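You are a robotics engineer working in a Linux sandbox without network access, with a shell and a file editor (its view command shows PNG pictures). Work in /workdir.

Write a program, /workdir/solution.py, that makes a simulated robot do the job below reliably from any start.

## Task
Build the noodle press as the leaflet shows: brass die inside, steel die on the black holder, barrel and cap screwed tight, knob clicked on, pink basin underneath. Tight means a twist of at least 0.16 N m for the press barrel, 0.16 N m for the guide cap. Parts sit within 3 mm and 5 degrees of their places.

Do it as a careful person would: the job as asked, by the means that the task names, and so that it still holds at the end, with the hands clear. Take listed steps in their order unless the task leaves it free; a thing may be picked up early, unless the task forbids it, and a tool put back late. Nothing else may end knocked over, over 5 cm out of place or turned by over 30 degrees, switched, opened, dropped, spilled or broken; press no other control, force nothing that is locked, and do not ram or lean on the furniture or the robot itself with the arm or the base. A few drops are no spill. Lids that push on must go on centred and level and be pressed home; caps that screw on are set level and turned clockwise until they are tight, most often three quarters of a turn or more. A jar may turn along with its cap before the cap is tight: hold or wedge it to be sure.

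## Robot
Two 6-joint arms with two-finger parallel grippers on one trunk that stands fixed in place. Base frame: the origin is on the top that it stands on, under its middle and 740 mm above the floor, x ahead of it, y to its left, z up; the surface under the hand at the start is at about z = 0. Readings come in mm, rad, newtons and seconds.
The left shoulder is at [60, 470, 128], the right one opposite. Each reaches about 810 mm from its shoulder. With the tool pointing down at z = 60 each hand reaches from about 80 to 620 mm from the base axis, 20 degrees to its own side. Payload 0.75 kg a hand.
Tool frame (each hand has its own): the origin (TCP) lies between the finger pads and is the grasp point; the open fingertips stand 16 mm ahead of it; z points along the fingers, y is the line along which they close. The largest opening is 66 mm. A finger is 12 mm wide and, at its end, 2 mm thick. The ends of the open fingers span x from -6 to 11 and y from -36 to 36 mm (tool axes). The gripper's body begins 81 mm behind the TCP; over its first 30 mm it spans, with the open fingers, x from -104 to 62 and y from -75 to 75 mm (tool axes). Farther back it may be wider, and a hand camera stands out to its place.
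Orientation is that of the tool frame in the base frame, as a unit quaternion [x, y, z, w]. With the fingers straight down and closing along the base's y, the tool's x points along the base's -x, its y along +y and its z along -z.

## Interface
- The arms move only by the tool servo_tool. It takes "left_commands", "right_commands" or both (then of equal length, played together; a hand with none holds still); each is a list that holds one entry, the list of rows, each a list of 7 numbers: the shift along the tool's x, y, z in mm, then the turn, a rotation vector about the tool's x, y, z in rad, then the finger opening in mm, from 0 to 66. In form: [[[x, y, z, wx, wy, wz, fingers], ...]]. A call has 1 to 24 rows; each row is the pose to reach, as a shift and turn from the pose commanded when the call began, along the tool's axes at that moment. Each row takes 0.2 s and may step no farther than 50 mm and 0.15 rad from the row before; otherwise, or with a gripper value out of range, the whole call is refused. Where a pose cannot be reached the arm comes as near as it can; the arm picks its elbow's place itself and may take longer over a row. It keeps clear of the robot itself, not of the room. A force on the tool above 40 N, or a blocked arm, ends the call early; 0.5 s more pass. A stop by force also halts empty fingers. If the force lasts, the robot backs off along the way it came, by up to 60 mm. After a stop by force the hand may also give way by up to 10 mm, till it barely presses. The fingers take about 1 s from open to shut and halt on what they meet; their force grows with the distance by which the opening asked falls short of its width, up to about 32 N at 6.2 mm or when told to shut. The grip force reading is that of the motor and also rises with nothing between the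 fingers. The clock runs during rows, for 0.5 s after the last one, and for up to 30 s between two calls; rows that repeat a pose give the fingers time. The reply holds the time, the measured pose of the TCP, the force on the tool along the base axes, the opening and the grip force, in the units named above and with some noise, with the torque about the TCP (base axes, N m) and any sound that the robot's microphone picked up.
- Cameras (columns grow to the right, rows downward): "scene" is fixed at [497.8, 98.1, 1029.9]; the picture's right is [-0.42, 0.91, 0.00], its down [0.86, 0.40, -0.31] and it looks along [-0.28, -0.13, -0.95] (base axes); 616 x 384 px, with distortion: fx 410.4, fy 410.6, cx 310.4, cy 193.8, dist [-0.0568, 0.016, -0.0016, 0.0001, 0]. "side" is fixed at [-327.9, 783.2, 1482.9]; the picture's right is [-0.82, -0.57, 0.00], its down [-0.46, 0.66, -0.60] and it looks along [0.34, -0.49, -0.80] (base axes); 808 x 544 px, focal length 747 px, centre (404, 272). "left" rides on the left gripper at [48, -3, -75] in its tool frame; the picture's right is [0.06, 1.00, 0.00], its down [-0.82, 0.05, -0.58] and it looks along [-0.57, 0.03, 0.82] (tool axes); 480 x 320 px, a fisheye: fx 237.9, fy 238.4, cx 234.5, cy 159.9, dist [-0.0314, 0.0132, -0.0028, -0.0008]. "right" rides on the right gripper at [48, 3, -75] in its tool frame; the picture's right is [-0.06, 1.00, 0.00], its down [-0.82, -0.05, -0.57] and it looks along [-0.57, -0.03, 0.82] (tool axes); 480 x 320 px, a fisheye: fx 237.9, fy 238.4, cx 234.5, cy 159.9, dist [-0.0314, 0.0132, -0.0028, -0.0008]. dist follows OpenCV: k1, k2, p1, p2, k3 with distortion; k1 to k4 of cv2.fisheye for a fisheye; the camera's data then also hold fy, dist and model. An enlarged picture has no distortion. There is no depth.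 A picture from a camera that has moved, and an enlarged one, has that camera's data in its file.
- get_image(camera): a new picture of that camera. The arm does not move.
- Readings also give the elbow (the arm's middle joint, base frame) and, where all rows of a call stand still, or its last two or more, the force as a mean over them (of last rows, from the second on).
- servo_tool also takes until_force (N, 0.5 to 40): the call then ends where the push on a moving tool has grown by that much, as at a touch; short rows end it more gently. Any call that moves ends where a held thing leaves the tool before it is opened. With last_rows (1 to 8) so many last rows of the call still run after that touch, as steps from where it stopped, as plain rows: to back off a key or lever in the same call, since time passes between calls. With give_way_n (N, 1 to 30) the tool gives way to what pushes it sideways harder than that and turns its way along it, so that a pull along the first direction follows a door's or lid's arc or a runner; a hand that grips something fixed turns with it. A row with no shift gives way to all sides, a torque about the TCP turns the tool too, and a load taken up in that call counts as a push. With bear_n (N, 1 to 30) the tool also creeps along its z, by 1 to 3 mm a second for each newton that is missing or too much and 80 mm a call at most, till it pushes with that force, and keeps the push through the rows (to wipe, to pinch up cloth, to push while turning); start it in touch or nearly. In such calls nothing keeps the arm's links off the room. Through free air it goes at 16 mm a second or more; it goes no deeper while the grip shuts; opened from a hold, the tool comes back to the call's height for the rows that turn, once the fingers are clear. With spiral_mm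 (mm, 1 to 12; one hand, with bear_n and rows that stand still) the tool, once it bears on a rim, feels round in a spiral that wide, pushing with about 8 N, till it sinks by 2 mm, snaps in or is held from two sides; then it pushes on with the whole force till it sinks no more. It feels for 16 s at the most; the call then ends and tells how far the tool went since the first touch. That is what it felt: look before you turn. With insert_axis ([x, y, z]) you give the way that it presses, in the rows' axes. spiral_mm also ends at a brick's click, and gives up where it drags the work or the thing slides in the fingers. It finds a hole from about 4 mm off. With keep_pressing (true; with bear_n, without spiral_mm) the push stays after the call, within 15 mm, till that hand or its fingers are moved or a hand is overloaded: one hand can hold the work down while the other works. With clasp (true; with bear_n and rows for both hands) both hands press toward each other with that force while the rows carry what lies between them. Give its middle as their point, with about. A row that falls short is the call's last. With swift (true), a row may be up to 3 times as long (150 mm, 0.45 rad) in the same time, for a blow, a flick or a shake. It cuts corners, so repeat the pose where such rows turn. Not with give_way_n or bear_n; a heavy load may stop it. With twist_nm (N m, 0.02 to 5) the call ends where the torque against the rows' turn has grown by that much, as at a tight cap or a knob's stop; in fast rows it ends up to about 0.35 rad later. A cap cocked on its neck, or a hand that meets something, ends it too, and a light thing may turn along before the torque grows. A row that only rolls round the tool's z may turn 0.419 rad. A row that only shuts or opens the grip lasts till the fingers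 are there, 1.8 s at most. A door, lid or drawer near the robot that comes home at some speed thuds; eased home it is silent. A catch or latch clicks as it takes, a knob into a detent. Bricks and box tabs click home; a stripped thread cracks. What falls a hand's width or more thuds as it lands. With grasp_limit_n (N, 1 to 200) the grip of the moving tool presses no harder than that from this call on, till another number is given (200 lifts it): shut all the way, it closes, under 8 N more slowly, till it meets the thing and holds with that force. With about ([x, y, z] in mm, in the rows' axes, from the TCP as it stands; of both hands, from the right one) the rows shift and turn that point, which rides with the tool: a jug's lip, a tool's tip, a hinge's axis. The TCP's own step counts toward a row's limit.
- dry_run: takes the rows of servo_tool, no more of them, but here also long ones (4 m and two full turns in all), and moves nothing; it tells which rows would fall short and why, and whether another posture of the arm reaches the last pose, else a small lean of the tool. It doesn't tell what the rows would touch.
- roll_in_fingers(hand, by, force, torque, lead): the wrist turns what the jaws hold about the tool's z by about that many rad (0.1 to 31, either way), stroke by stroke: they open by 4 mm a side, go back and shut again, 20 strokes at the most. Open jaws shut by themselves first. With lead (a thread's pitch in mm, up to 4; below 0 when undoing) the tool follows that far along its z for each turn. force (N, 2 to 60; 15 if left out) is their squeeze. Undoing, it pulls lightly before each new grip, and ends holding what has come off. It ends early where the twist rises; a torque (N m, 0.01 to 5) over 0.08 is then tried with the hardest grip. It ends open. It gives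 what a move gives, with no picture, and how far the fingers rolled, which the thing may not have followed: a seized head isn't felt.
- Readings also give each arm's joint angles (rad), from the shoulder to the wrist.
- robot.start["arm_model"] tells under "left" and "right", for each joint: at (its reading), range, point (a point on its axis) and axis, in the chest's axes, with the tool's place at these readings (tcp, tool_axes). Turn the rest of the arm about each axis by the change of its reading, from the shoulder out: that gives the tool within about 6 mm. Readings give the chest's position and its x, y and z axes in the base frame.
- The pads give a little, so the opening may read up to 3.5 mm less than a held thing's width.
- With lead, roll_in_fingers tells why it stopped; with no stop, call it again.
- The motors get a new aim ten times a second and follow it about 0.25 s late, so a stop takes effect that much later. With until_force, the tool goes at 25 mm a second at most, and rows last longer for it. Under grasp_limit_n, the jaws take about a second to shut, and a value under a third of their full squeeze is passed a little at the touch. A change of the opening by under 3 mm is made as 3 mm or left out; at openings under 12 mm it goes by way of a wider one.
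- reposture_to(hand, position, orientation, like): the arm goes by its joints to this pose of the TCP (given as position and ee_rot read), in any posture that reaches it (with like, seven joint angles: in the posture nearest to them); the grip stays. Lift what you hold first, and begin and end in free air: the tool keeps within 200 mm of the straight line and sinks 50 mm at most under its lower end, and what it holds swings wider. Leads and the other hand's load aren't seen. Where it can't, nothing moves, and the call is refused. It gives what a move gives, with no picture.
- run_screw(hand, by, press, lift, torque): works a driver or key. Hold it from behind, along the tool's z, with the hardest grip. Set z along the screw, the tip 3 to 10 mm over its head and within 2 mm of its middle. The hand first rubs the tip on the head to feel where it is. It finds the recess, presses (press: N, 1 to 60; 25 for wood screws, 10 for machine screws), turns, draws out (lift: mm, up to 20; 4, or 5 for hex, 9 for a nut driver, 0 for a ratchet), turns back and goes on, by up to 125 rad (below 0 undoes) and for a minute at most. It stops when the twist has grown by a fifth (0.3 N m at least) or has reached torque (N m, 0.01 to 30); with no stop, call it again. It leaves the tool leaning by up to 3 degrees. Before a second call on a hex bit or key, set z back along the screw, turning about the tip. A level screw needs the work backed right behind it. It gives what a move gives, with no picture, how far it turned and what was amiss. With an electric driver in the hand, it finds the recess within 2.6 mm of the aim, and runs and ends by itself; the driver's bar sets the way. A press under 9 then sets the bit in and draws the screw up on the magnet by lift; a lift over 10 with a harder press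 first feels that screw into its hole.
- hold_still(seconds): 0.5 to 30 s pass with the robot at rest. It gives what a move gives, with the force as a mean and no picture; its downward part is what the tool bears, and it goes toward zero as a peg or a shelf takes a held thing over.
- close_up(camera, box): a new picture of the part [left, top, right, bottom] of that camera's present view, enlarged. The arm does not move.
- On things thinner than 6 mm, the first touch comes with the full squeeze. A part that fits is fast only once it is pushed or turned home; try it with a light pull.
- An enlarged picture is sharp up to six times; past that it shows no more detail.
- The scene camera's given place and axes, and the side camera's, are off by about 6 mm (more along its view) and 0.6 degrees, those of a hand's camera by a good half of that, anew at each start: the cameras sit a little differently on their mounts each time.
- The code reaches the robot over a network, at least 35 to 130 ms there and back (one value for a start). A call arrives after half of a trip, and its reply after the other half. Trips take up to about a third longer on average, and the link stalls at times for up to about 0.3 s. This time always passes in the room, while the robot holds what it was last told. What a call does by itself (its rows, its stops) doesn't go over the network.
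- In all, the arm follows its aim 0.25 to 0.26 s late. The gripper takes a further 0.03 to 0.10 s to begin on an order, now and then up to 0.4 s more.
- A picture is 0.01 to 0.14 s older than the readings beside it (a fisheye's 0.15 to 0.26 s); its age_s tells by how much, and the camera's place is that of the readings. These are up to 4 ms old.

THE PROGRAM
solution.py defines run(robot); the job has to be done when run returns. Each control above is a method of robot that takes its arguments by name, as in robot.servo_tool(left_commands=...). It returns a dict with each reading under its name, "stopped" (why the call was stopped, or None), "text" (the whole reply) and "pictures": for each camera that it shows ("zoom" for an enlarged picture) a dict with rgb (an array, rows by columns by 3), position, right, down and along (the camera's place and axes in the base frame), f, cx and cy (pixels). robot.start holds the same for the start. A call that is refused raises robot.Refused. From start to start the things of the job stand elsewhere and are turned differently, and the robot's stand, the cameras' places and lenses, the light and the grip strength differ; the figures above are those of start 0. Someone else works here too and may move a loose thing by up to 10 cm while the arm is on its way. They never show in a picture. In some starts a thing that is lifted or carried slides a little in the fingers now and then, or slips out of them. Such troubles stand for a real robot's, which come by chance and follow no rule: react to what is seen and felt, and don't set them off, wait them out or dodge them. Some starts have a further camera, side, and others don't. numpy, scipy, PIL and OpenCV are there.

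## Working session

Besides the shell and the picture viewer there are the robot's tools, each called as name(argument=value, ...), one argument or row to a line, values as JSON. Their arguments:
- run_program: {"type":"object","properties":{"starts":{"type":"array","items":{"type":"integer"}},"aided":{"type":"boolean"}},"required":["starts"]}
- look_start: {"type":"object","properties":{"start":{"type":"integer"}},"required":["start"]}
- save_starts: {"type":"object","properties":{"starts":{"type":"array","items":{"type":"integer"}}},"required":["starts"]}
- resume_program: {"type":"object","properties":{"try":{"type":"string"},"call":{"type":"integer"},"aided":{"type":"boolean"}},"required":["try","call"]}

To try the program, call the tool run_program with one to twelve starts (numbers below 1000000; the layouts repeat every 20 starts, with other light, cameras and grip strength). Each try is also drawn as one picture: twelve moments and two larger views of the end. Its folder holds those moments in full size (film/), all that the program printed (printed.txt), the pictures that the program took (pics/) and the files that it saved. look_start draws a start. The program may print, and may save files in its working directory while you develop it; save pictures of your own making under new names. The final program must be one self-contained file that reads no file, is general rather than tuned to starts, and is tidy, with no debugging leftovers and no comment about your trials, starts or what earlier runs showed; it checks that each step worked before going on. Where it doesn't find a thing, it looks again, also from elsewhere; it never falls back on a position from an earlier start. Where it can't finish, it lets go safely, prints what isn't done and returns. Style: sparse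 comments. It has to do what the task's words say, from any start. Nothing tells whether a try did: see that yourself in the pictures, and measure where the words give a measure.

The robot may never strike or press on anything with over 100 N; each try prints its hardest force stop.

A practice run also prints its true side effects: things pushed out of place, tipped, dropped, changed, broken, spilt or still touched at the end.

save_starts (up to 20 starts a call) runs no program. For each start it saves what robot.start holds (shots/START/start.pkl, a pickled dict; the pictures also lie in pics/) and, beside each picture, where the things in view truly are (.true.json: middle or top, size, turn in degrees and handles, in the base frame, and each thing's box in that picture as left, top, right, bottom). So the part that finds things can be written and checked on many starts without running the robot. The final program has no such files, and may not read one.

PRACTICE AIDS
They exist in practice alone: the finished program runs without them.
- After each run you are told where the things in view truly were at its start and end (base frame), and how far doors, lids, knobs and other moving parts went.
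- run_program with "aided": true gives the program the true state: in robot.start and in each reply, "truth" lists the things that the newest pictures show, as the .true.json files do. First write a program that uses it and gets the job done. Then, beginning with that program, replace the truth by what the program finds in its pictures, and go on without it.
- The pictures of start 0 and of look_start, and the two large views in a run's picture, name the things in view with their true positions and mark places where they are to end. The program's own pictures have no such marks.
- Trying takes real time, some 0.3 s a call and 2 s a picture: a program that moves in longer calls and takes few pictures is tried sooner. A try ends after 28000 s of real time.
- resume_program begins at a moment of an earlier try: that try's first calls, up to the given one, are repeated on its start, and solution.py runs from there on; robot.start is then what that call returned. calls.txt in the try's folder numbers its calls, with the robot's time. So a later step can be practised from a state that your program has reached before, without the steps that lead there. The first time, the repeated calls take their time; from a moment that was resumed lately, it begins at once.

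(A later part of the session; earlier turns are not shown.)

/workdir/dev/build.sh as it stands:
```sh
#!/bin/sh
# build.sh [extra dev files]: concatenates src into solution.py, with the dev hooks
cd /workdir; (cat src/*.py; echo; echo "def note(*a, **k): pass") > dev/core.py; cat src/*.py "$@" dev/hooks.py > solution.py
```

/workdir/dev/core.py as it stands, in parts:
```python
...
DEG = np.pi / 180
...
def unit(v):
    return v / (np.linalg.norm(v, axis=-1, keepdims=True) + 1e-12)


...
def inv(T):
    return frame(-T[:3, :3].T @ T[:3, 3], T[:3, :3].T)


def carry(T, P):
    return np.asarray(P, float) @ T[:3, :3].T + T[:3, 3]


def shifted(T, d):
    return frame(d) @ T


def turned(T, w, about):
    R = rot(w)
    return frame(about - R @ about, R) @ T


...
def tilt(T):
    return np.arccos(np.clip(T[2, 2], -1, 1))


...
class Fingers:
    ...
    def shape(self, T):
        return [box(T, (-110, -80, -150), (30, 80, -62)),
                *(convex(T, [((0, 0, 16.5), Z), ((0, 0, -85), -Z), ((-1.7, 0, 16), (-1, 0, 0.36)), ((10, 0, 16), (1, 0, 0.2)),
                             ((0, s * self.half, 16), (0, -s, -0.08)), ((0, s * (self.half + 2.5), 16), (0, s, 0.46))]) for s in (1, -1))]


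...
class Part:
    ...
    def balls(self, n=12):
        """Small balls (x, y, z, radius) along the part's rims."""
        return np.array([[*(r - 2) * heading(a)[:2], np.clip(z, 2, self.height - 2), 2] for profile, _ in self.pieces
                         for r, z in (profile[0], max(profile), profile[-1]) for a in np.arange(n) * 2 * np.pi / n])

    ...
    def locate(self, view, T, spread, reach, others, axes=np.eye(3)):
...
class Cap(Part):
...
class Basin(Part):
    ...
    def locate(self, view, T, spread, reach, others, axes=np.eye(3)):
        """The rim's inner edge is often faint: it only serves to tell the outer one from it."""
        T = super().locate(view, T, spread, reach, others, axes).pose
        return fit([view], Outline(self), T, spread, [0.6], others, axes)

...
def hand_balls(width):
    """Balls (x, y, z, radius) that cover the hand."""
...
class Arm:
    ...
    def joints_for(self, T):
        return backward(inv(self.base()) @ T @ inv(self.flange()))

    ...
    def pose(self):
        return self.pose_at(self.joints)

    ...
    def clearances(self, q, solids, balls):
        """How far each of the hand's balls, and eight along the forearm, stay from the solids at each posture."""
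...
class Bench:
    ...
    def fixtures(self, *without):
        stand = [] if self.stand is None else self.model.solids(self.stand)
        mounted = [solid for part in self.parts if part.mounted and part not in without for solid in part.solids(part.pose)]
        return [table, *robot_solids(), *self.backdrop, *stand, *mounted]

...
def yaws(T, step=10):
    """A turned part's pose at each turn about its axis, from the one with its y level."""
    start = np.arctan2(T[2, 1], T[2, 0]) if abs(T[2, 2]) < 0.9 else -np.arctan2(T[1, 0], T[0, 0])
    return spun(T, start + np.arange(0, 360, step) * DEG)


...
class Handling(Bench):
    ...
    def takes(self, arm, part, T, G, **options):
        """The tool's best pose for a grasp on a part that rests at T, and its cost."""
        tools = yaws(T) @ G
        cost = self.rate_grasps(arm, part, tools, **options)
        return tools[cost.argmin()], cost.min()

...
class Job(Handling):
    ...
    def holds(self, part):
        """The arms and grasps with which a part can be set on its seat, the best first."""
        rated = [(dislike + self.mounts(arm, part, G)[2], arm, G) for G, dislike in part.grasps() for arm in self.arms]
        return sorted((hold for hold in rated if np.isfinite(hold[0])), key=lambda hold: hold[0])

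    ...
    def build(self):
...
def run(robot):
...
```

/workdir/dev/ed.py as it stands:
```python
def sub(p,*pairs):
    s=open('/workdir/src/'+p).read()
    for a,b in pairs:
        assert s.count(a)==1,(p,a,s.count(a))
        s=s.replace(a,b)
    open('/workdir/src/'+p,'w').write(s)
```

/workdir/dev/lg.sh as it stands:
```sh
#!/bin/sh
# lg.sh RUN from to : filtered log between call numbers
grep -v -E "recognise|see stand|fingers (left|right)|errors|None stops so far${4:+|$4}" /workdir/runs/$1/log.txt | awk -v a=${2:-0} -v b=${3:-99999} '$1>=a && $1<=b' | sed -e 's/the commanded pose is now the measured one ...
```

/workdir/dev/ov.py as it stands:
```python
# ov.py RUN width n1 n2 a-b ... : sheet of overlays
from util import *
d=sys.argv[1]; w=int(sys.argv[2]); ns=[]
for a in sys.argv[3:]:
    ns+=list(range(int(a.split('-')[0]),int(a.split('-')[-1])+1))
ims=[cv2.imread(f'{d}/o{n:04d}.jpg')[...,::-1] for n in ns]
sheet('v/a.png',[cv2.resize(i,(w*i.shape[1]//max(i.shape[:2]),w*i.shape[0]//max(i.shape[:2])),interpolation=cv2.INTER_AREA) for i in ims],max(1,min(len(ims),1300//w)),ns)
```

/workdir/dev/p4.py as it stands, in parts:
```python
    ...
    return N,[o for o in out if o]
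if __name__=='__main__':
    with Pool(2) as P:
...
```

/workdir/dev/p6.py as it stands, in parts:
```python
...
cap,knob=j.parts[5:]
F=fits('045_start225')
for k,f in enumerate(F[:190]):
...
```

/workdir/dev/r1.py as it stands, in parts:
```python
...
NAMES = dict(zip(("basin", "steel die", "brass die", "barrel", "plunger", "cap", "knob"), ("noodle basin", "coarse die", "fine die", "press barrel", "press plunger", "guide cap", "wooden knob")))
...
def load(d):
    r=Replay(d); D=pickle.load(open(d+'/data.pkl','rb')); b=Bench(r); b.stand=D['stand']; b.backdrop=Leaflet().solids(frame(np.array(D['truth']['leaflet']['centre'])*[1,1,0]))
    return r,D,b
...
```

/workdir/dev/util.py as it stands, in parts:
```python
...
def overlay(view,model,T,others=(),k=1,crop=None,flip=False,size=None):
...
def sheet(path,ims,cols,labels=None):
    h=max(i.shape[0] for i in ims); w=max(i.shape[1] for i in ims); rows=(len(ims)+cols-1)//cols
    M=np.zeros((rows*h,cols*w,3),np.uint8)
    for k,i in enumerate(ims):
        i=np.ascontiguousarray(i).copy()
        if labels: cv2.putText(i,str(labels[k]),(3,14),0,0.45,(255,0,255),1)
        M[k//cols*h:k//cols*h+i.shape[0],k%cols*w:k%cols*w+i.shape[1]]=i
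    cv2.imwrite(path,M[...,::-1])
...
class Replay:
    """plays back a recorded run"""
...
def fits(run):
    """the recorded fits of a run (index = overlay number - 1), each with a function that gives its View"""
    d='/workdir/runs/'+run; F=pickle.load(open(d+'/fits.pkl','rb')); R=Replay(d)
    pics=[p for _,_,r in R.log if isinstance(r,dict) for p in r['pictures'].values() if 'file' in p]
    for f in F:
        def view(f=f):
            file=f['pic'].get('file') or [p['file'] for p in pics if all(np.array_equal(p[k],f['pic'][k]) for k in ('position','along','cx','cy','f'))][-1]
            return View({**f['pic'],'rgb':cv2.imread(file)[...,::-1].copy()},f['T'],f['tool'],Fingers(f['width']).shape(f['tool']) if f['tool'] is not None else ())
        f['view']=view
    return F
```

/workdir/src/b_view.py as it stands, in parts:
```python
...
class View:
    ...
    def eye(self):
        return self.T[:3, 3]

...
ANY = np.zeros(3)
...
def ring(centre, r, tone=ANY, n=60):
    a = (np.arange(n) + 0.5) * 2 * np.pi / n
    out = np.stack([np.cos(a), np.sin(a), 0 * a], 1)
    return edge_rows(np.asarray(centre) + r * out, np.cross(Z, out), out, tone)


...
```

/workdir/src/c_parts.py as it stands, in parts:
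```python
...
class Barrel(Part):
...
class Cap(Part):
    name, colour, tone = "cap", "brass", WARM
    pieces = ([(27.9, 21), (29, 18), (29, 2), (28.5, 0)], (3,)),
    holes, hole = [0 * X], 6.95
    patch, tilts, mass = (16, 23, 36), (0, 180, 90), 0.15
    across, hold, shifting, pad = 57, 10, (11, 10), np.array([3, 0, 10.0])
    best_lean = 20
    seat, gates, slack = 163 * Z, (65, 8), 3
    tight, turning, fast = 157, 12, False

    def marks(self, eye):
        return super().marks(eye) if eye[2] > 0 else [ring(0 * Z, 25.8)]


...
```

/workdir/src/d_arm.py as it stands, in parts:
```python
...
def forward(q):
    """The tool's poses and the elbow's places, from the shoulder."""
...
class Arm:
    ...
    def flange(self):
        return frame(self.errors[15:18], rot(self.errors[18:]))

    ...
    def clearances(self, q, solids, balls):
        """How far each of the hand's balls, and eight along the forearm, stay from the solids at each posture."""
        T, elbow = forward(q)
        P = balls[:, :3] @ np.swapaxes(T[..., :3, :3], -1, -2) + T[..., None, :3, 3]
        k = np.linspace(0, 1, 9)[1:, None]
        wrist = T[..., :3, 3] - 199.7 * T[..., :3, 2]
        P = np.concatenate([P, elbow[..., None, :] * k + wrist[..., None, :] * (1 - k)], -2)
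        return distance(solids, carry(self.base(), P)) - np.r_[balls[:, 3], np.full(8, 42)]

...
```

```bash
cd /workdir && cat > dev/r2.py <<'E'
# replay RUN up to a call number; returns the job
from util import *
import core
from r1 import NAMES
def replay(run, upto):
    R=Replay('/workdir/runs/'+run)
    class Stop(BaseException): pass
    class Rb:
        start=R.start; Refused=Replay.Refused; log=[]
        def __getattr__(s,name):
            def call(**kw):
                if R.n>=upto: raise Stop
                return getattr(R,name)(**kw)
            return call
    def truth(*a): R.n+=1
    core.truth=truth; core.NAMES=NAMES; core.DEV={'robot':Rb}
    j=Job(Rb())
    try: j.build()
    except Stop: pass
    return j
E
cat > dev/p7.py <<'E'
from r2 import *
j=replay('045_start225',381)
cap=j.parts[5]; a=j.arms[0]
print(cap.pose, a.errors[12:], a.trim)
for c,a,G in j.holds(cap):
    if a.side=='right':
        tools=yaws(cap.pose)@G
        q=a.joints_for(tools); 
        print(round(np.degrees(np.arctan2(G[0,2],-G[2,2]))), round(c,2), round(j.takes(a,cap,cap.pose,G)[1],2), a.clearances(q,j.fixtures(cap),hand_balls(66)).min(1).max().round(2))
E
time python dev/p7.py
```

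```text
0 the basin is not where it should be
[[   1.      0.     -0.01  223.66]
 [   0.      1.      0.   -282.38]
 [   0.01   -0.      1.      0.22]
 [   0.      0.      0.      1.  ]] [ 1.19  1.29 -1.32  0.02 -0.29 -2.42  0.   -0.    0.  ] [[1. 0. 0. 0.]
 [0. 1. 0. 0.]
 [0. 0. 1. 0.]
 [0. 0. 0. 1.]]
20 0.6 inf 0.09
25 0.65 inf 0.08
30 0.7 inf 0.13
35 0.76 inf 0.26
15 0.89 inf 0.18
40 0.92 inf 0.47
45 1.1 inf 0.75
10 1.17 inf 0.33
5 1.44 inf 0.55
-10 1.89 inf 0.73
-15 1.89 inf 0.78
-5 1.91 inf 0.74
-20 1.93 inf 0.89
-25 1.97 inf 1.07
-30 2.01 inf 1.32
-35 2.08 inf 1.63
-40 2.25 inf 2.0
50 2.28 inf 1.08
-45 2.42 inf 2.38
55 2.49 inf 1.48
-50 2.6 inf -11.16
60 2.67 inf -3.5
-55 2.77 inf -24.72
-60 2.95 inf -38.17
real	0m39.763s
user	0m45.739s
sys	0m0.522s
```

```bash
cd /workdir && python - <<'E'
import sys; sys.path.insert(0,'dev')
from ed import sub
sub('d_arm.py',("""        T, elbow = forward(q)
        P = balls[:, :3] @ np.swapaxes""","""        T, elbow = forward(q)
        P = carry(self.flange(), balls[:, :3]) @ np.swapaxes"""))
E
cat > dev/w1.py <<'E'
import glob,pickle,numpy as np
np.set_printoptions(suppress=True,linewidth=200,precision=1)
for d in sorted(glob.glob('/workdir/runs/04[3-9]_*')+glob.glob('/workdir/runs/03[678]_*')):
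    try: F=pickle.load(open(d+'/fits.pkl','rb'))
    except Exception: continue
    k=0
    while k<len(F):
        f=F[k]
        if f['kind']=='measure' and f.get('held')==f['name']:
            g=[f]
            while k+len(g)<len(F) and F[k+len(g)]['kind']=='measure' and F[k+len(g)].get('held')==f['name'] and F[k+len(g)]['n']==g[-1]['n']+1: g.append(F[k+len(g)])
            s=[x['args'][1] for x in g]
            b=int(np.argmax(s))
            if len(g)>1 and (b and s[b]-s[0]<.2 or s[b]<.6):
                print(d[14:],f['n'],f['name'],'#',k+1,np.round(s,2).tolist(),'d',np.linalg.norm(g[b]['pose'][:3,3]-g[0]['pose'][:3,3]).round(1),np.degrees(np.arccos(min(1,g[b]['pose'][:3,2]@g[0]['pose'][:3,2]))).round(1))
            k+=len(g)
        else: k+=1
E
python dev/w1.py | cut -c1-110 | tail -70
```

```text
037_start47 363 cap # 150 [0.59, 0.44] d 0.0 0.0
037_start47 388 cap # 162 [0.6, 0.46] d 0.0 0.0
037_start78 440 cap # 163 [0.54, 0.59] d 0.2 0.2
038_start101 311 plunger # 127 [0.63, 0.68] d 0.3 0.1
038_start102 375 cap # 147 [0.64, 0.65] d 0.1 0.1
043_start202 230 barrel # 151 [0.41, 0.55, 0.48, 0.41] d 15.1 14.7
043_start207 344 cap # 161 [0.64, 0.64] d 0.6 0.4
043_start207 361 cap # 169 [0.48, 0.59] d 3.4 3.8
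045_start225 422 cap # 191 [0.59, 0.57] d 0.0 0.0
045_start225 433 cap # 197 [0.53, 0.58] d 4.3 3.0
045_start225 441 cap # 200 [0.46, 0.65] d 4.4 9.2
045_start225 462 cap # 209 [0.56, 0.58] d 2.3 0.5
045_start301 344 plunger # 171 [0.63, 0.69] d 0.6 0.3
045_start301 356 plunger # 179 [0.6, 0.65, 0.65, 0.54] d 9.8 3.3
045_start301 363 plunger # 184 [0.55, 0.59, 0.53, 0.53] d 0.2 0.2
045_start301 372 plunger # 189 [0.54, 0.54, 0.49, 0.46] d 0.0 0.0
045_start301 387 plunger # 199 [0.51, 0.63, 0.43, 0.39] d 5.6 0.7
045_start301 402 plunger # 208 [0.64, 0.69] d 0.2 0.1
045_start301 412 plunger # 213 [0.66, 0.66] d 0.5 0.1
```

```bash
cd /workdir && W=130 sh dev/lg.sh 045_start301 330 440 sight; python dev/ov.py runs/045_start301 256 169 171 179 180 181 184 185 189 199 200; cp v/a.png v/b.png; python dev/ov.py runs/043_start207 320 161 169 170 ; cp v/a.png v/c.png; python dev/ov.py runs/043_start202 320 151 152 153; python - <<'E'
import cv2,numpy as np
ims=[cv2.imread(f'/workdir/v/{k}.png') for k in 'bca']; w=max(i.shape[1] for i in ims)
cv2.imwrite('/workdir/v/a.png',np.vstack([np.pad(i,((0,0),(0,w-i.shape[1]),(0,0))) for i in ims]))
E
```

```text
334 measure plunger 0.86 [ 4.84  2.91 -1.18] [ 0.34 -0.06  0.  ] #168
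337 measure plunger 0.81 [0.39 0.39 0.03] [ 0.24 -0.02  0.  ] #169
340 measure plunger 0.72 [-0.19 -0.49  0.88] [ 0.25 -0.17 -0.  ] #170
341 gripped 9.40 25.80 [ 0.48 -0.84 -0.79]
344 measure plunger 0.63 [-1.01  0.22 -0.67] [0.04 2.2  0.01] #171
345 measure plunger 0.69 [-1.39  0.3  -1.23] [-0.08  1.93  0.01] #172
349 measure plunger 0.64 [ 1.31 -0.64 -0.47] [-0.78 -1.65 -0.01] #174
350 measure plunger 0.63 [ 1.03 -0.47 -1.  ] [-0.88 -1.87 -0.01] #175
351 measure plunger 0.57 [ 0.75 -0.48  6.68] [-0.57 -1.11 -0.  ] #176
352 measure plunger 0.37 [ 1.71 -0.67  0.15] [-0.55 -1.61 -0.01] #177
356 measure plunger 0.60 [-0.25  0.07 -0.62] [-0.25 -0.38  0.  ] #179
357 measure plunger 0.65 [-0.28  0.09 -0.67] [-0.3  -0.37  0.  ] #180
358 measure plunger 0.65 [-2.5   1.22  6.54] [ 1.24  2.52 -0.01] #181
359 measure plunger 0.54 [-3.03  1.42 -0.86] [ 4.15  8.57 -0.03] #182
359 off [-5.3   3.02 -4.22] 2.97
363 measure plunger 0.55 [ 1.43 -0.85 -0.65] [-0.94 -1.86 -0.01] #184
364 measure plunger 0.59 [ 1.44 -0.8  -0.79] [-1.1  -1.73 -0.01] #185
365 measure plunger 0.53 [ 1.6  -0.92 15.53] [-0.85 -1.88 -0.01] #186
366 measure plunger 0.53 [ 3.23 -1.57  5.1 ] [-1.69 -4.34 -0.01] #187
366 off [ 2.37 -1.7   1.65] 2.21
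372 measure plunger 0.54 [ 0.4  -0.12 -0.4 ] [ 0.24  0.29 -0.  ] #189
373 measure plunger 0.54 [-0.73  0.44 -1.98] [-0.27 -0.85  0.  ] #190
374 measure plunger 0.49 [0.05 0.21 8.06] [-0.88 -3.1   0.01] #191
375 measure plunger 0.46 [-3.94  1.37 -4.2 ] [ -3.74 -10.07   0.02] #192
375 off [ 0.69 -0.88  0.09] 0.43
379 measure plunger 0.61 [-1.68  0.6   2.83] [-0.85 -2.18  0.  ] #194
380 measure plunger 0.56 [-0.34  0.11  5.02] [-0.59 -1.1   0.  ] #195
381 measure plunger 0.51 [-1.1   0.58  6.96] [ 2.83  5.93 -0.01] #196
382 measure plunger 0.51 [0.53 0.1  3.4 ] [-0.6  -3.56 -0.01] #197
382 off [0.62 0.17 5.06] 1.81
387 measure plunger 0.51 [-0.55  0.66  1.08] [ 1.12  1.88 -0.  ] #199
388 measure plunger 0.63 [ 1.26 -0.02  6.49] [ 1.25  2.59 -0.  ] #200
389 measure plunger 0.43 [1.1  0.01 7.84] [-1.87 -6.05  0.01] #201
390 measure plunger 0.39 [-4.82  2.34  1.23] [-1.2  -5.97  0.01] #202
390 GATE 68 False [-1.91  0.41 64.02] 2.75 [-3.6, -6.1, -3.3]
393 measure plunger 0.67 [ 0.31 -0.49  0.87] [ 0.19  0.31 -0.  ] #204
393 off [-1.64  0.27 -8.03] 3.10
397 measure plunger 0.67 [ 0.62 -0.32 -0.95] [-0.8  -1.42  0.  ] #206
397 off [ 2.25 -1.43  0.66] 1.97
402 measure plunger 0.64 [-0.11  0.02 -0.15] [-0.1  -0.14  0.  ] #208
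403 measure plunger 0.69 [-0.17  0.07 -0.34] [-0.13 -0.23  0.  ] #209
403 off [ 0.78 -1.19 -0.62] 0.18
408 measure plunger 0.68 [ 0.35 -0.14  0.49] [ 0.16  0.14 -0.  ] #211
408 off [ 0.26 -0.82  0.72] 0.50
412 measure plunger 0.66 [-0.91  0.4   1.  ] [ 0.92  1.86 -0.02] #213
413 measure plunger 0.66 [-1.24  0.57  0.63] [ 0.79  1.85 -0.02] #214
413 GATE 68 False [-3.01  0.44 55.28] 2.04 [-2.9, -4.6, -4.9]
424 measure plunger 0.80 [ 1.39 -0.8   1.07] [-0.22 -0.47  0.  ] #216
424 inspect plunger [-0.34 -0.63 -0.71] 0.19
424 DONE plunger
425 TRUTH {'name': 'press plunger', 'centre': [167.0, 59.0, 166.0], 'yaw': -164.0, 'tilt': 0, 'foot_top_z': [103.0, 228.0]}
425 PLAN cap right 40.00 44
429 measure cap 0.81 [ 1.87 -1.76 -1.7 ] [-0.39  0.21 -0.  ] #217
432 measure cap 0.86 [-0.63  0.15  0.7 ] [-0.3   0.16 -0.  ] #218
435 measure cap 0.81 [0.37 0.61 0.19] [-0.87 -0.07  0.  ] #219
438 gripped 59.10 26.00 [-0.63  0.17  0.2 ]
```

View /workdir/v/a.png

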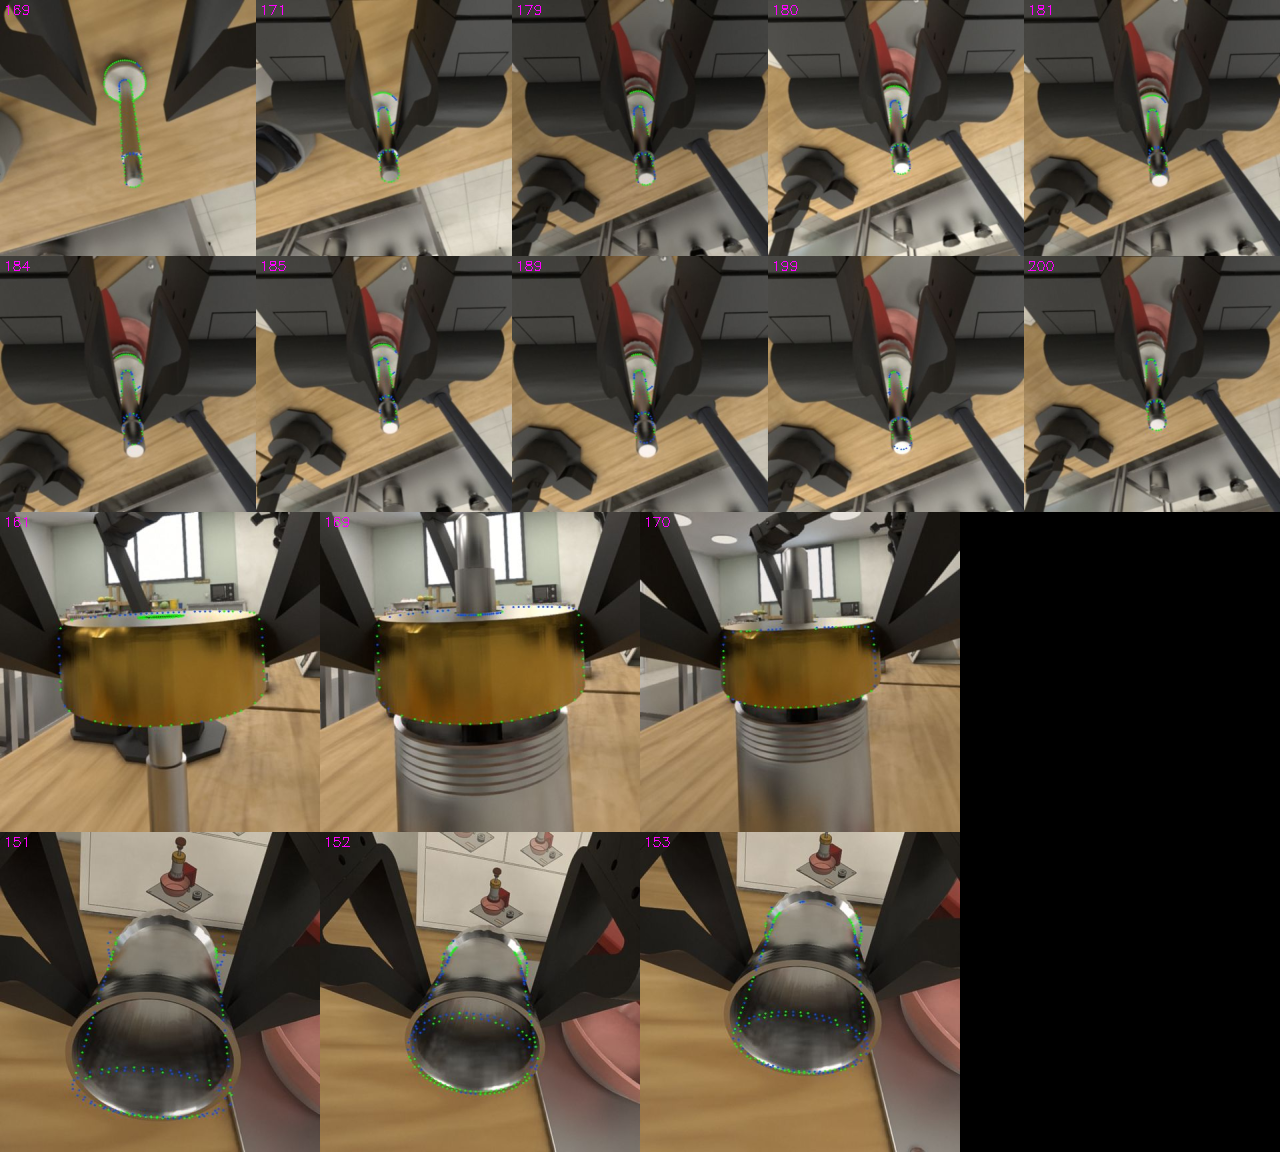

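```bash
cd /workdir && cat src/b_view.py; grep -h "PLAN cap" runs/04[345]_*/log.txt runs/038_*/log.txt | awk '{print $4,$5}' | sort | uniq -c | paste - - - - - - 
```

```text
# ---------------------------------------------------------------- pictures

def camera_frame(pic):
    return frame(pic["position"], Rotation.from_matrix(np.array([pic["right"], pic["down"], pic["along"]]).T).as_matrix())


class View:
    """A picture with its camera's pose; a hand's picture also has the tool's pose and the fingers."""

    def __init__(self, pic, T=None, tool=None, fingers=()):
        self.pic, self.rgb, self.tool, self.fingers = pic, pic["rgb"], tool, list(fingers)
        self.T = camera_frame(pic) if T is None else T
        self.size = np.array(self.rgb.shape[1::-1])
        log = np.log(self.rgb.astype(np.float32) + 12)
        self.tones = np.dstack([log.mean(2), log[..., 0] - log[..., 1], log[..., 1] - log[..., 2]])

    @property
    def eye(self):
        return self.T[:3, 3]

    def project(self, P):
        pic = self.pic
        x, y, z = np.moveaxis(carry(inv(self.T), P), -1, 0)
        if pic.get("model") == "fisheye":
            r = np.hypot(x, y) + 1e-9
            t = np.minimum(np.arctan2(r, z), 1.6)
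            k = t * np.polyval([*pic["dist"][::-1], 1], t * t) / r
            x, y = x * k, y * k
        else:
            x, y = np.clip(x / np.maximum(z, 1), -9, 9), np.clip(y / np.maximum(z, 1), -9, 9)
            if pic.get("model") == "radial":
                k1, k2, p1, p2, k3 = pic["dist"]
                r2 = np.minimum(x * x + y * y, 2)
                k = np.polyval([k3, k2, k1, 1], r2)
                x, y = (x * k + 2 * p1 * x * y + p2 * (r2 + 2 * x * x),
                        y * k + 2 * p2 * x * y + p1 * (r2 + 2 * y * y))
        return np.stack([pic["f"] * x + pic["cx"], pic.get("fy", pic["f"]) * y + pic["cy"]], -1) - 0.5

    def inside(self, uv, border=3):
        (w, h), u, v = self.size / 2, uv[..., 0] + 0.5, uv[..., 1] + 0.5
        ok = (np.abs(u - w) < w - border) & (np.abs(v - h) < h - border)
        return ok & (np.hypot(u - w, v - h) < 0.97 * w - border) if self.pic.get("model") == "fisheye" else ok

    def scale(self, P):
        """Pixels per mm at a point."""
        across = unit(np.cross(P - self.eye, self.T[:3, 1]))
        return float(np.linalg.norm(self.project(P + across) - self.project(P)))

    def sample(self, uv, image=None):
        uv = uv.astype(np.float32)
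        image = self.tones if image is None else image
        return cv2.remap(image, uv[..., 0], uv[..., 1], cv2.INTER_LINEAR, borderMode=cv2.BORDER_REPLICATE)


def close_up(robot, camera, view, P, half):
    middle = np.clip(view.project(P), half, view.size - half)
    return robot.close_up(camera=camera, box=[*map(float, middle - half), *map(float, middle + half)])["pictures"]["zoom"]


class FixedCamera:
    def __init__(self, robot, name):
        self.robot, self.name, self.correction, self.before = robot, name, np.eye(4), None

    def view(self, pic):
        view = View(pic, self.correction @ camera_frame(pic))
        view.camera = self
        return view

    def look(self):
        return self.view(self.robot.get_image(camera=self.name)["pictures"][self.name])

    def zoom(self, view, P, radius):
        half = np.clip(radius * view.scale(P), view.size[1] / 12, view.size[1] / 2)
        return self.view(close_up(self.robot, self.name, view, P, half * view.size / view.size[1]))


# Colours as the red and warm tones by which they differ from the table's wood.
COLOURS = {"wood": (0, 0), "brass": (0.04, 0.42), "steel": (-0.17, -0.3), "walnut": (0.14, -0.08), "pink": (0.19, -0.3), "red": (0.62, -0.3)}


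def table_grid(x, y, z, step):
    a, b = np.meshgrid(np.arange(*x, step), np.arange(*y, step), indexing="ij")
    return np.stack([a, b, np.full(a.shape, z)], -1).astype(float)


def colour_share(view, P, colour):
    """How much each of the points shows a colour."""
    uv = view.project(table_grid((-60, 560), (-560, 560), 0, 10))
    tones = view.sample(uv)[view.inside(uv)]
    if len(tones) < 20:
        return np.zeros(P.shape[:-1])
    tones = tones[tones[:, 2] > np.percentile(tones[:, 2], 80) - 0.15]
    uv = view.project(P)
    tones = view.sample(uv) - np.median(tones, axis=0)
    likely = {name: np.exp(-np.hypot((tones[..., 1] - red) / 0.03, (tones[..., 2] - warm) / 0.06)) for name, (red, warm) in COLOURS.items()}
    return likely[colour] / (sum(likely.values()) + 1e-30) * np.clip((tones[..., 0] + 1.3) / 0.4, 0, 1) * view.inside(uv)


def peaks(score, least, apart, most):
    tops = np.argwhere((score == cv2.dilate(score, np.ones((2 * apart + 1,) * 2))) & (score > least))
    found = []
    for top in sorted(tops, key=lambda top: -score[tuple(top)]):
        if all(np.abs(top - other).max() > apart for other in found):
            found.append(tuple(top))
    return found[:most]


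def change(view, before, P):
    """How much each of the points looks different from an earlier view."""
    difference = cv2.GaussianBlur(view.tones - before.tones, (0, 0), 0.8)
    difference = np.linalg.norm(difference - np.median(difference, axis=(0, 1)), axis=2)
    return np.clip(view.sample(view.project(P), cv2.dilate(difference, np.ones((3, 3)))) / 0.1 - 0.7, 0, 1)


def blobs(view, before, colour, z, inner, outer, step=3):
    """Places at a height where a patch of a colour lies, wider than the inner and narrower than the outer
    radius. With an earlier view, a new patch of another colour counts too: bare steel mirrors the table."""
    P = table_grid((-130, 720), (-570, 600), z, step)
    share = colour_share(view, P, colour)
    if before:
        share = np.maximum(change(view, before, P) * (0.5 + 0.5 * share), 0.35 * share)
    r = np.hypot(*np.mgrid[-40:41, -40:41]) * step
    disc, rim = r <= inner, (r > outer) & (r < outer + 9)
    score = cv2.filter2D(share.astype(np.float32), -1, disc / disc.sum() - rim / rim.sum())
    return [P[i] for i in peaks(score, 0.15 if before else 0.22, int(outer / step * 0.7), 14 if before else 6)]


# An edge model is an array of rows: point, tangent, outward direction, and the weights of the three
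# tones (bright, red, warm) that are higher inside. With no weights any contrast counts.
ANY = np.zeros(3)
BRIGHT, RED, WARM = np.eye(3)


def edge_rows(P, tangent, out, tone):
    return np.hstack([P, *(np.broadcast_to(a, P.shape) for a in (tangent, out, tone))])


def ring(centre, r, tone=ANY, n=60):
    a = (np.arange(n) + 0.5) * 2 * np.pi / n
    out = np.stack([np.cos(a), np.sin(a), 0 * a], 1)
    return edge_rows(np.asarray(centre) + r * out, np.cross(Z, out), out, tone)


def line(a, b, out, tone=ANY, step=6):
    a, b = np.array(a, float), np.array(b, float)
    n = max(1, int(np.linalg.norm(b - a) / step))
    return edge_rows(a + (np.arange(n)[:, None] + 0.5) / n * (b - a), unit(b - a), np.array(out, float), tone)


def facing(E, eye):
    return ((eye - E[:, :3]) * E[:, 6:9]).sum(1) > 0


def lathe(profile, eye, creases=(), tone=ANY, centre=(0, 0, 0), step=2.2):
    """The outline of a convex turned shape, (r, z) from top to bottom, and the listed creases."""
    eye = eye - centre
    profile = np.array(profile, float)
    d = np.diff(profile, axis=0)
    normals = np.vstack([[0, 1], unit(np.stack([-d[:, 1], d[:, 0]], 1)), [0, -1]])
    n = int(np.clip(2 * np.pi * profile[:, 0].max() / step, 16, 110))
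    parts = []
    for i, (r, z) in enumerate(profile):
        E = ring((0, 0, z), r, tone, n)
        sight = eye - E[:, :3]
        sight = np.stack([(sight * E[:, 6:9]).sum(1), sight[:, 2]], 1)
        above, below = sight @ normals[i] > 0, sight @ normals[i + 1] > 0
        mean = normals[i] + normals[i + 1]
        E[:, 6:9] = E[:, 6:9] * mean[0] + Z * mean[1]
        E[above & below, 9:] = 0
        parts.append(E[(above != below) | (above & below & (i in creases))])
    far, bearing = np.hypot(*eye[:2]) + 1e-6, np.arctan2(eye[1], eye[0])
    for (r0, z0), (r1, z1), (nr, nz) in zip(profile, profile[1:], normals[1:]):
        c = (r0 - nz / max(nr, 1e-6) * (eye[2] - z0)) / far
        if abs(c) < 1 and np.hypot(r1 - r0, z1 - z0) > step:
            for side in (1, -1):
                u = heading(bearing + side * np.arccos(c))
                parts.append(line(u * r0 + Z * z0, u * r1 + Z * z1, u * nr + Z * nz, tone, step))
    E = np.vstack(parts)
    E[:, :3] += centre
    return E


def image_edges(view, E, T):
    P = carry(T, E[:, :3])
    uv = view.project(P)
    along = unit(view.project(P + 0.2 * E[:, 3:6] @ T[:3, :3].T) - uv)
    normal = along[:, ::-1] * [1, -1]
    outward = ((view.project(P + 0.2 * E[:, 6:9] @ T[:3, :3].T) - uv) * normal).sum(1)
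    return P, uv, along, normal * np.where(outward < 0, -1, 1)[:, None]


def contrast(drop, tone):
    return np.where(tone.any(-1), np.einsum("...k,...k", drop, tone), np.sqrt(np.einsum("...k,...k", drop, drop)))


def seek_edges(view, E, T, reach):
    """For each model point the four best edges along its normal: their offsets and strengths."""
    P, uv, along, normal = image_edges(view, E, T)
    s = np.arange(-reach - 3, reach + 3.01, 0.5)
    grid = uv[:, None] + s[:, None] * normal[:, None]
    tones = sum(view.sample(grid + k * along[:, None]) for k in (-2, -1, 0, 1, 2)) / 5
    score = contrast(-2 * gaussian_filter1d(tones, 1.8, axis=1, order=1), E[:, None, 9:])
    a, b, c = score[:, :-2], score[:, 1:-1], score[:, 2:]
    s = s[1:-1]
    peak = (b >= a) & (b > c) & (b > 0.012) & (np.abs(s) <= reach)
    k = np.arange(len(E))[:, None], np.argsort(-b * peak * np.exp(-(s / reach) ** 2), axis=1)[:, :4]
    offset = s[k[1]] + 0.25 * (a[k] - c[k]) / np.minimum(a[k] - 2 * b[k] + c[k], -1e-9)
    strength = peak[k] * np.tanh(b[k] / 0.04)
    strength *= (b[k] / (b[k].max(1, keepdims=True) + 1e-9)).clip(0, 1) ** 0.3
    return P, uv, normal, np.where(peak[k], offset, 0), strength


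def visible_edges(view, model, T, others):
    eye = carry(inv(T), view.eye)
    E = model.edges(eye)
    P = carry(T, E[:, :3])
    foreshortened = np.linalg.norm(np.cross(unit(E[:, :3] - eye), E[:, 3:6]), axis=1) < np.arange(len(E)) * 0.618 % 1
    keep = view.inside(view.project(P)) & ~foreshortened
    keep[keep] = ~hidden(model.solids(T), P[keep], view.eye, -0.7)
    keep[keep] = ~hidden([*others, *view.fingers], P[keep], view.eye, 0.8)
    return E[keep]


def slide(view, model, T, others, reach):
    """Shifts a model across the line of sight, by up to reach mm, to where its edges match best."""
    E = visible_edges(view, model, T, others)
    if len(E) < 12:
        return T, 0.0
    E = E[::len(E) // 120 + 1]
    P, uv, _, normal = image_edges(view, E, T)
    middle = P.mean(0)
    pixels = reach * view.scale(middle)
    step = max(1.0, pixels / 16)
    soft = cv2.GaussianBlur(view.tones, (0, 0), 0.8 * step)
    a = np.arange(-pixels, pixels + 0.01, step)
    shifts = np.stack(np.meshgrid(a, a), -1).reshape(-1, 2)
    at = uv + shifts[:, None]
    drop = view.sample(at - step * normal, soft) - view.sample(at + step * normal, soft)
    score = (np.tanh(contrast(drop, E[:, 9:]) / 0.2) * view.inside(at)).mean(1)
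    best = (score - 0.03 * (shifts ** 2).sum(1) / pixels ** 2).argmax()
    sight = unit(middle - view.eye)
    across = unit(np.cross(view.T[:3, 1], sight))
    plane = np.array([across, np.cross(sight, across)])
    J = view.project(middle + plane) - view.project(middle)
    return shifted(T, np.linalg.solve(J.T, shifts[best]) @ plane), float(score[best])


def consensus(J, offsets, strength, soft, off, spread, draws):
    """The small motion that the most edges agree on, from random draws of edges, and its information."""
    prior = np.diag(spread ** -2.0)
    J, offsets, n = J / soft[:, None], offsets / soft[:, None], np.arange(len(J))

    def gains(x, widen=1.0):
        return strength / (1 + ((offsets - (x @ J.T)[..., None]) / widen) ** 2) ** 2

    def merit(x):
        return gains(x).max(-1).sum(-1) - (((x + off) / spread) ** 2).sum(-1)

    starts = np.zeros((1, 6))
    if draws and strength.any():
        random = np.random.default_rng(0)
        chance = strength.max(1) * (((J @ np.linalg.inv(J.T @ J + prior)) * J).sum(1) + 3 / len(J))
        i = random.choice(len(J), (draws, 7), p=chance / chance.sum())
        k = (strength[i] * random.random((draws, 7, 4))).argmax(-1)
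        Jt = np.swapaxes(J[i], 1, 2)
        x = np.linalg.solve(Jt @ J[i] + prior, Jt @ offsets[i, k][..., None] - (prior @ off)[:, None])[..., 0]
        starts = np.vstack([starts, x[np.argsort(-merit(x))[:8]]])
    results = []
    for x in starts:
        for widen in (2, 1.4, 1, 1, 1):
            gain = gains(x, widen)
            k = gain.argmax(1)
            Jw = 0.25 * J.T * gain[n, k]
            x = np.linalg.solve(Jw @ J + prior, Jw @ offsets[n, k] - prior @ off)
        results.append((x, Jw @ J))
    return max(results, key=lambda result: merit(result[0]))


class Fit(NamedTuple):
    pose: np.ndarray
    share: float
    information: np.ndarray


def fit(views, model, T, spread, reaches, others=(), axes=np.eye(3), prior=None):
    """Fits a model's edges to pictures, seeking within each reach (mm) in turn. spread (mm, rad, along
    axes) tells how far it may lie from the prior. share is the part of the edges that match, those that
    fall on one another counted once."""
    prior = T if prior is None else prior
    for reach in reaches:
        pivot, found = carry(T, model.middle), []
        for view in views:
            E = visible_edges(view, model, T, others)
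            if len(E) >= 4:
                scale = view.scale(carry(T, E[:, :3].mean(0)))
                pixels = max(2.0, reach * scale)
                P, uv, normal, offsets, strength = seek_edges(view, E, T, pixels)
                G = np.stack([((view.project(P + 0.1 * e) - uv) * normal).sum(1) * 10 for e in np.eye(3)], 1)
                found.append((np.hstack([G @ axes, np.cross(P - pivot, G) @ axes]), offsets, strength,
                              np.full(len(E), max(0.6, pixels / 5)), np.full(len(E), max(0.9, 0.3 * scale)), uv))
        if sum(len(part[0]) for part in found) < 20:
            return Fit(T, 0.0, np.zeros((6, 6)))
        J, offsets, strength, soft, near, uv = map(np.concatenate, zip(*found))
        off = np.r_[(pivot - carry(prior, model.middle)) @ axes, rotvec(T @ inv(prior)) @ axes]
        x, information = consensus(J, offsets, strength, soft, off, np.array(spread, float), 500 * (reach > 1.6))
        T = shifted(turned(T, axes @ x[3:], pivot), axes @ x[:3])
    matches = (np.sqrt(strength) * (np.abs(offsets - (J @ x)[:, None]) < near[:, None])).max(1)
    return Fit(T, float(np.average(matches, weights=1 / (cdist(uv, uv) < 1.6 * near).sum(1))), information)
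      1 left 60.00	      2 right 10.00	      1 right 15.00	      6 right 20.00	      6 right 25.00	     14 right 30.00
      3 right 35.00	      5 right 40.00	      3 right 45.00	      2 right 55.00		
```

```bash
cd /workdir && cat > dev/w2.py <<'E'
from util import *
from multiprocessing import Pool
class Cap2(Cap):
    def edges(self, eye):
        E=super().edges(eye)
        top=ring(21*Z,27.9,ANY,80); top[:,6:9]=Z
        el=unit(eye-21*Z)[2]
        near=top[(eye[:2]-top[:,:2])@np.eye(2)[0]*0+((eye[:2]-top[:,:2])*top[:,:2]).sum(1)>0]
        return np.vstack([E,near]) if 0<el<0.45 else E
class Cap3(Cap):
    pieces = ([(27.9, 21), (29, 18), (29, 2), (28.5, 0)], (0,3,)),
def one(run):
    try: F=fits(run)
    except Exception: return []
    G=[f for f in F if f['kind']=='measure' and f['name']=='cap' and f.get('held')=='cap']
    if not G: return []
    # last pick only
    k=max(i for i,f in enumerate(F) if f['name']=='cap' and f['kind']=='measure' and f.get('held')!='cap' and any(g['n']>f['n'] for g in G))
    G=[g for g in G if g['n']>F[k]['n']]
    H=inv(G[0]['tool'])@G[0]['pose']; el=unit(carry(inv(G[0]['pose']),G[0]['T'][:3,3])-21*Z)[2]
    if el>0.45: return []
    rows=[]
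    for m in (Cap(),Cap2(),Cap3()):
        r=[]
        for g in G[:9]:
            v=g['view'](); T=g['tool']@H; ax=g['tool'][:3,:3]
            for sp,re in (([3,2,3,.03,.08,.03],4),([10,2,10,.05,.3,.05],12)):
                s=m.locate(v,T,sp,re,[],ax); D=inv(T)@s.pose
                r.append((s.share,np.linalg.norm(D[:3,3]),tilt(D)/DEG))
        r=np.array(r).reshape(-1,2,3)
        rows.append(f"sh {r[:,0,0].min():.2f}/{r[:,0,0].mean():.2f} d {r[:,0,1].max():.1f},{r[:,1,1].max():.1f} t {r[:,0,2].max():.1f},{r[:,1,2].max():.1f}")
    return [f"{run[:3]}{run[9:]:>4} el {el:.2f} | "+" | ".join(rows)]
if __name__=='__main__':
    runs=[d.split('/')[-1] for d in sorted(glob.glob('/workdir/runs/04[3-5]_*')+glob.glob('/workdir/runs/03[78]_*'))]
    with Pool(2) as P: print("\n".join(x for r in P.map(one,runs,1) for x in r))
E
time python dev/w2.py
```

```text
037  47 el 0.05 | sh 0.46/0.51 d 1.2,1.5 t 2.5,3.2 | sh 0.53/0.64 d 1.8,1.4 t 3.7,2.9 | sh 0.58/0.71 d 1.8,1.3 t 3.9,2.8
037  57 el 0.44 | sh 0.68/0.76 d 0.9,0.9 t 2.1,2.1 | sh 0.69/0.78 d 1.0,1.0 t 2.3,2.3 | sh 0.72/0.80 d 1.0,1.0 t 2.3,2.3
038 104 el -0.04 | sh 0.81/0.86 d 0.5,0.6 t 0.5,0.5 | sh 0.81/0.86 d 0.5,0.6 t 0.5,0.5 | sh 0.81/0.86 d 0.5,0.6 t 0.5,0.5
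038 119 el 0.17 | sh 0.65/0.74 d 0.7,0.7 t 1.0,1.0 | sh 0.69/0.79 d 0.5,0.5 t 0.4,0.4 | sh 0.69/0.79 d 0.9,0.9 t 0.4,0.5
043 207 el 0.06 | sh 0.50/0.61 d 1.8,1.9 t 1.8,1.8 | sh 0.61/0.68 d 1.6,1.6 t 1.2,1.2 | sh 0.60/0.67 d 1.6,1.6 t 1.2,1.2
044 212 el 0.27 | sh 0.71/0.82 d 0.6,0.6 t 0.7,0.7 | sh 0.76/0.85 d 0.6,0.6 t 0.6,0.6 | sh 0.76/0.86 d 0.6,0.6 t 0.6,0.6
044 213 el 0.45 | sh 0.67/0.82 d 0.7,0.7 t 0.5,0.5 | sh 0.71/0.83 d 0.6,0.6 t 0.7,0.7 | sh 0.73/0.84 d 0.6,0.6 t 0.8,0.8
045 225 el 0.18 | sh 0.49/0.60 d 1.5,8.2 t 3.3,5.9 | sh 0.57/0.66 d 2.2,2.2 t 2.9,2.9 | sh 0.58/0.67 d 2.1,2.2 t 2.9,2.9
045 227 el 0.01 | sh 0.81/0.89 d 1.5,1.6 t 0.8,0.8 | sh 0.70/0.81 d 0.4,0.5 t 2.9,3.1 | sh 0.69/0.79 d 0.5,0.5 t 3.0,3.1
045 302 el 0.23 | sh 0.71/0.76 d 1.6,1.6 t 0.9,0.9 | sh 0.73/0.77 d 2.0,2.0 t 0.7,0.7 | sh 0.74/0.79 d 2.0,2.0 t 0.5,0.6
real	0m18.956s
user	0m34.427s
sys	0m0.437s
```

```bash
cd /workdir && cat > dev/w3.py <<'E'
from util import *
from multiprocessing import Pool
class Cap3(Cap):
    pieces = ([(27.9, 21), (29, 18), (29, 2), (28.5, 0)], (0,3,)),
def one(run):
    try: F=fits(run)
    except Exception: return []
    out=[]
    for g in F[:400]:
        if g['name']!='cap': continue
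        sh=g['args'][1] if g['kind']=='measure' else g['args'][2]
        if sh<0.55 or (g['kind']=='recognise' and g['args'][1]!=0): continue
        v=g['view'](); r=[m.locate(v,g['pose'],[3,3,3,.03,.03,.03],0,[]) for m in (Cap(),Cap3())]
        kind='far' if g['tool'] is None else 'held' if g.get('held')=='cap' else 'press' if g['pose'][2,3]>100 else 'table'
        out.append((kind,r[0].share,r[1].share,np.linalg.norm(r[0].pose[:3,3]-r[1].pose[:3,3])))
    return out
if __name__=='__main__':
    runs=[d.split('/')[-1] for d in sorted(glob.glob('/workdir/runs/04[3-5]_*'))]
    with Pool(2) as P: R=[x for r in P.map(one,runs,1) for x in r]
    for k in ('far','table','held','press'):
        A=np.array([x[1:] for x in R if x[0]==k]); print(k,len(A),A.mean(0),np.percentile(A[:,:2],5,axis=0),A[:,2].max())
E
time python dev/w3.py
```

```text
far 33 [0.76 0.77 0.62] [0.67 0.68] 1.550375238643377
table 107 [0.87 0.87 0.31] [0.73 0.74] 1.6430394613647061
held 213 [0.79 0.8  0.34] [0.6  0.63] 4.784427668885607
press 53 [0.72 0.74 0.29] [0.63 0.64] 1.7288309354794742
real	0m41.803s
user	1m20.978s
sys	0m0.518s
```

```bash
cd /workdir && python - <<'E'
import sys; sys.path.insert(0,'dev')
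from ed import sub
sub('c_parts.py',("pieces = ([(27.9, 21), (29, 18), (29, 2), (28.5, 0)], (3,)),","pieces = ([(27.9, 21), (29, 18), (29, 2), (28.5, 0)], (0, 3)),"))
E
sh dev/build.sh; W=130 sh dev/lg.sh 043_start202 222 262 sight; cat > dev/w4.py <<'E'
from util import *
F=fits('043_start202'); m=Barrel()
g=F[151]; v=g['view'](); T=F[150]['pose']; ax=g['tool'][:3,:3]; ims=[];lab=[]
for drop in (0,15):
  for a in (0,.35,-.35,.7,-.7):
    U=shifted(turned(T,a*ax[:,1],carry(g['tool'],m.pad)),-drop*Z)
    s=m.locate(v,U,[10,2,10,.05,.3,.05],12,[],ax); D=inv(T)@s.pose
    print(drop,a,round(s.share,2),D[:3,3],tilt(D)/DEG); ims.append(cv2.resize(overlay(v,m,s.pose)[::-1,::-1],(256,256))); lab.append(f'{drop} {a}')
sheet('/workdir/v/a.png',ims,5,lab)
E
python dev/w4.py
```

```text
223 measure barrel 0.74 [-0.34 -0.33 -0.03] [-0.01 -0.07 -0.05] #149
226 measure barrel 0.79 [-0.15 -0.15  0.38] [-0.02 -0.18  0.  ] #150
227 gripped 49.20 32.60 [-0.99 -0.58 -0.26]
230 measure barrel 0.41 [-2.16 -0.34 -0.64] [ 0.09  0.37 -0.77] #151
231 measure barrel 0.55 [ 0.47 -0.65 -4.9 ] [ 1.87 14.65 -3.53] #152
232 measure barrel 0.48 [ 1.23 -1.25  6.86] [ 0.88  6.63 -2.22] #153
233 measure barrel 0.41 [ 2.14 -0.32 16.16] [0.4  3.88 0.63] #154
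238 measure barrel 0.94 [2.11 1.96 1.66] [-4.46  5.08 -0.05] #156
243 measure barrel 0.96 [0.01 0.   0.02] [-0.    0.02 -0.  ] #158
243 off [-0.23 -0.28  4.05] 0.45
248 measure barrel 0.96 [-0.04  0.   -0.01] [-0.02  0.02 -0.  ] #160
248 off [-0.05 -0.38  1.3 ] 0.38
252 measure barrel 0.95 [ 0.6   0.71 -0.18] [ 0.32  0.18 -0.  ] #162
252 GATE 11 False [0.31 0.8  1.33] 0.49 [-4.2, 3.2, -1.9]
258 measure barrel 0.90 [ 0.7  -1.41 -1.95] [-0.1   0.11  0.  ] #164
258 inspect barrel [ 1.46 -0.23 -0.51] 0.63
258 strokes left 0.00 -270.00 -510.00 -270.00
0 0 0.39 [-1.71 -0.5  -1.03] 3.2109533711750067
0 0.35 0.9 [-16.5    0.99   1.41] 21.29296233049282
0 -0.35 0.31 [5.39 0.82 3.67] 11.724042915652728
0 0.7 0.24 [-31.05  -0.2    7.63] 36.6998278428279
0 -0.7 0.48 [38.97  1.45 12.57] 46.07360572996212
15 0 0.47 [-12.83   0.54  -2.8 ] 7.375441010811707
15 0.35 0.9 [-16.5    1.01   1.41] 21.295808431206503
15 -0.35 0.41 [13.31 -0.11  3.06] 33.35009303808746
15 0.7 0.35 [-55.96   4.72   9.51] 42.93700825547911
15 -0.7 0.35 [17.86 -1.35  5.26] 38.86219315214297
```

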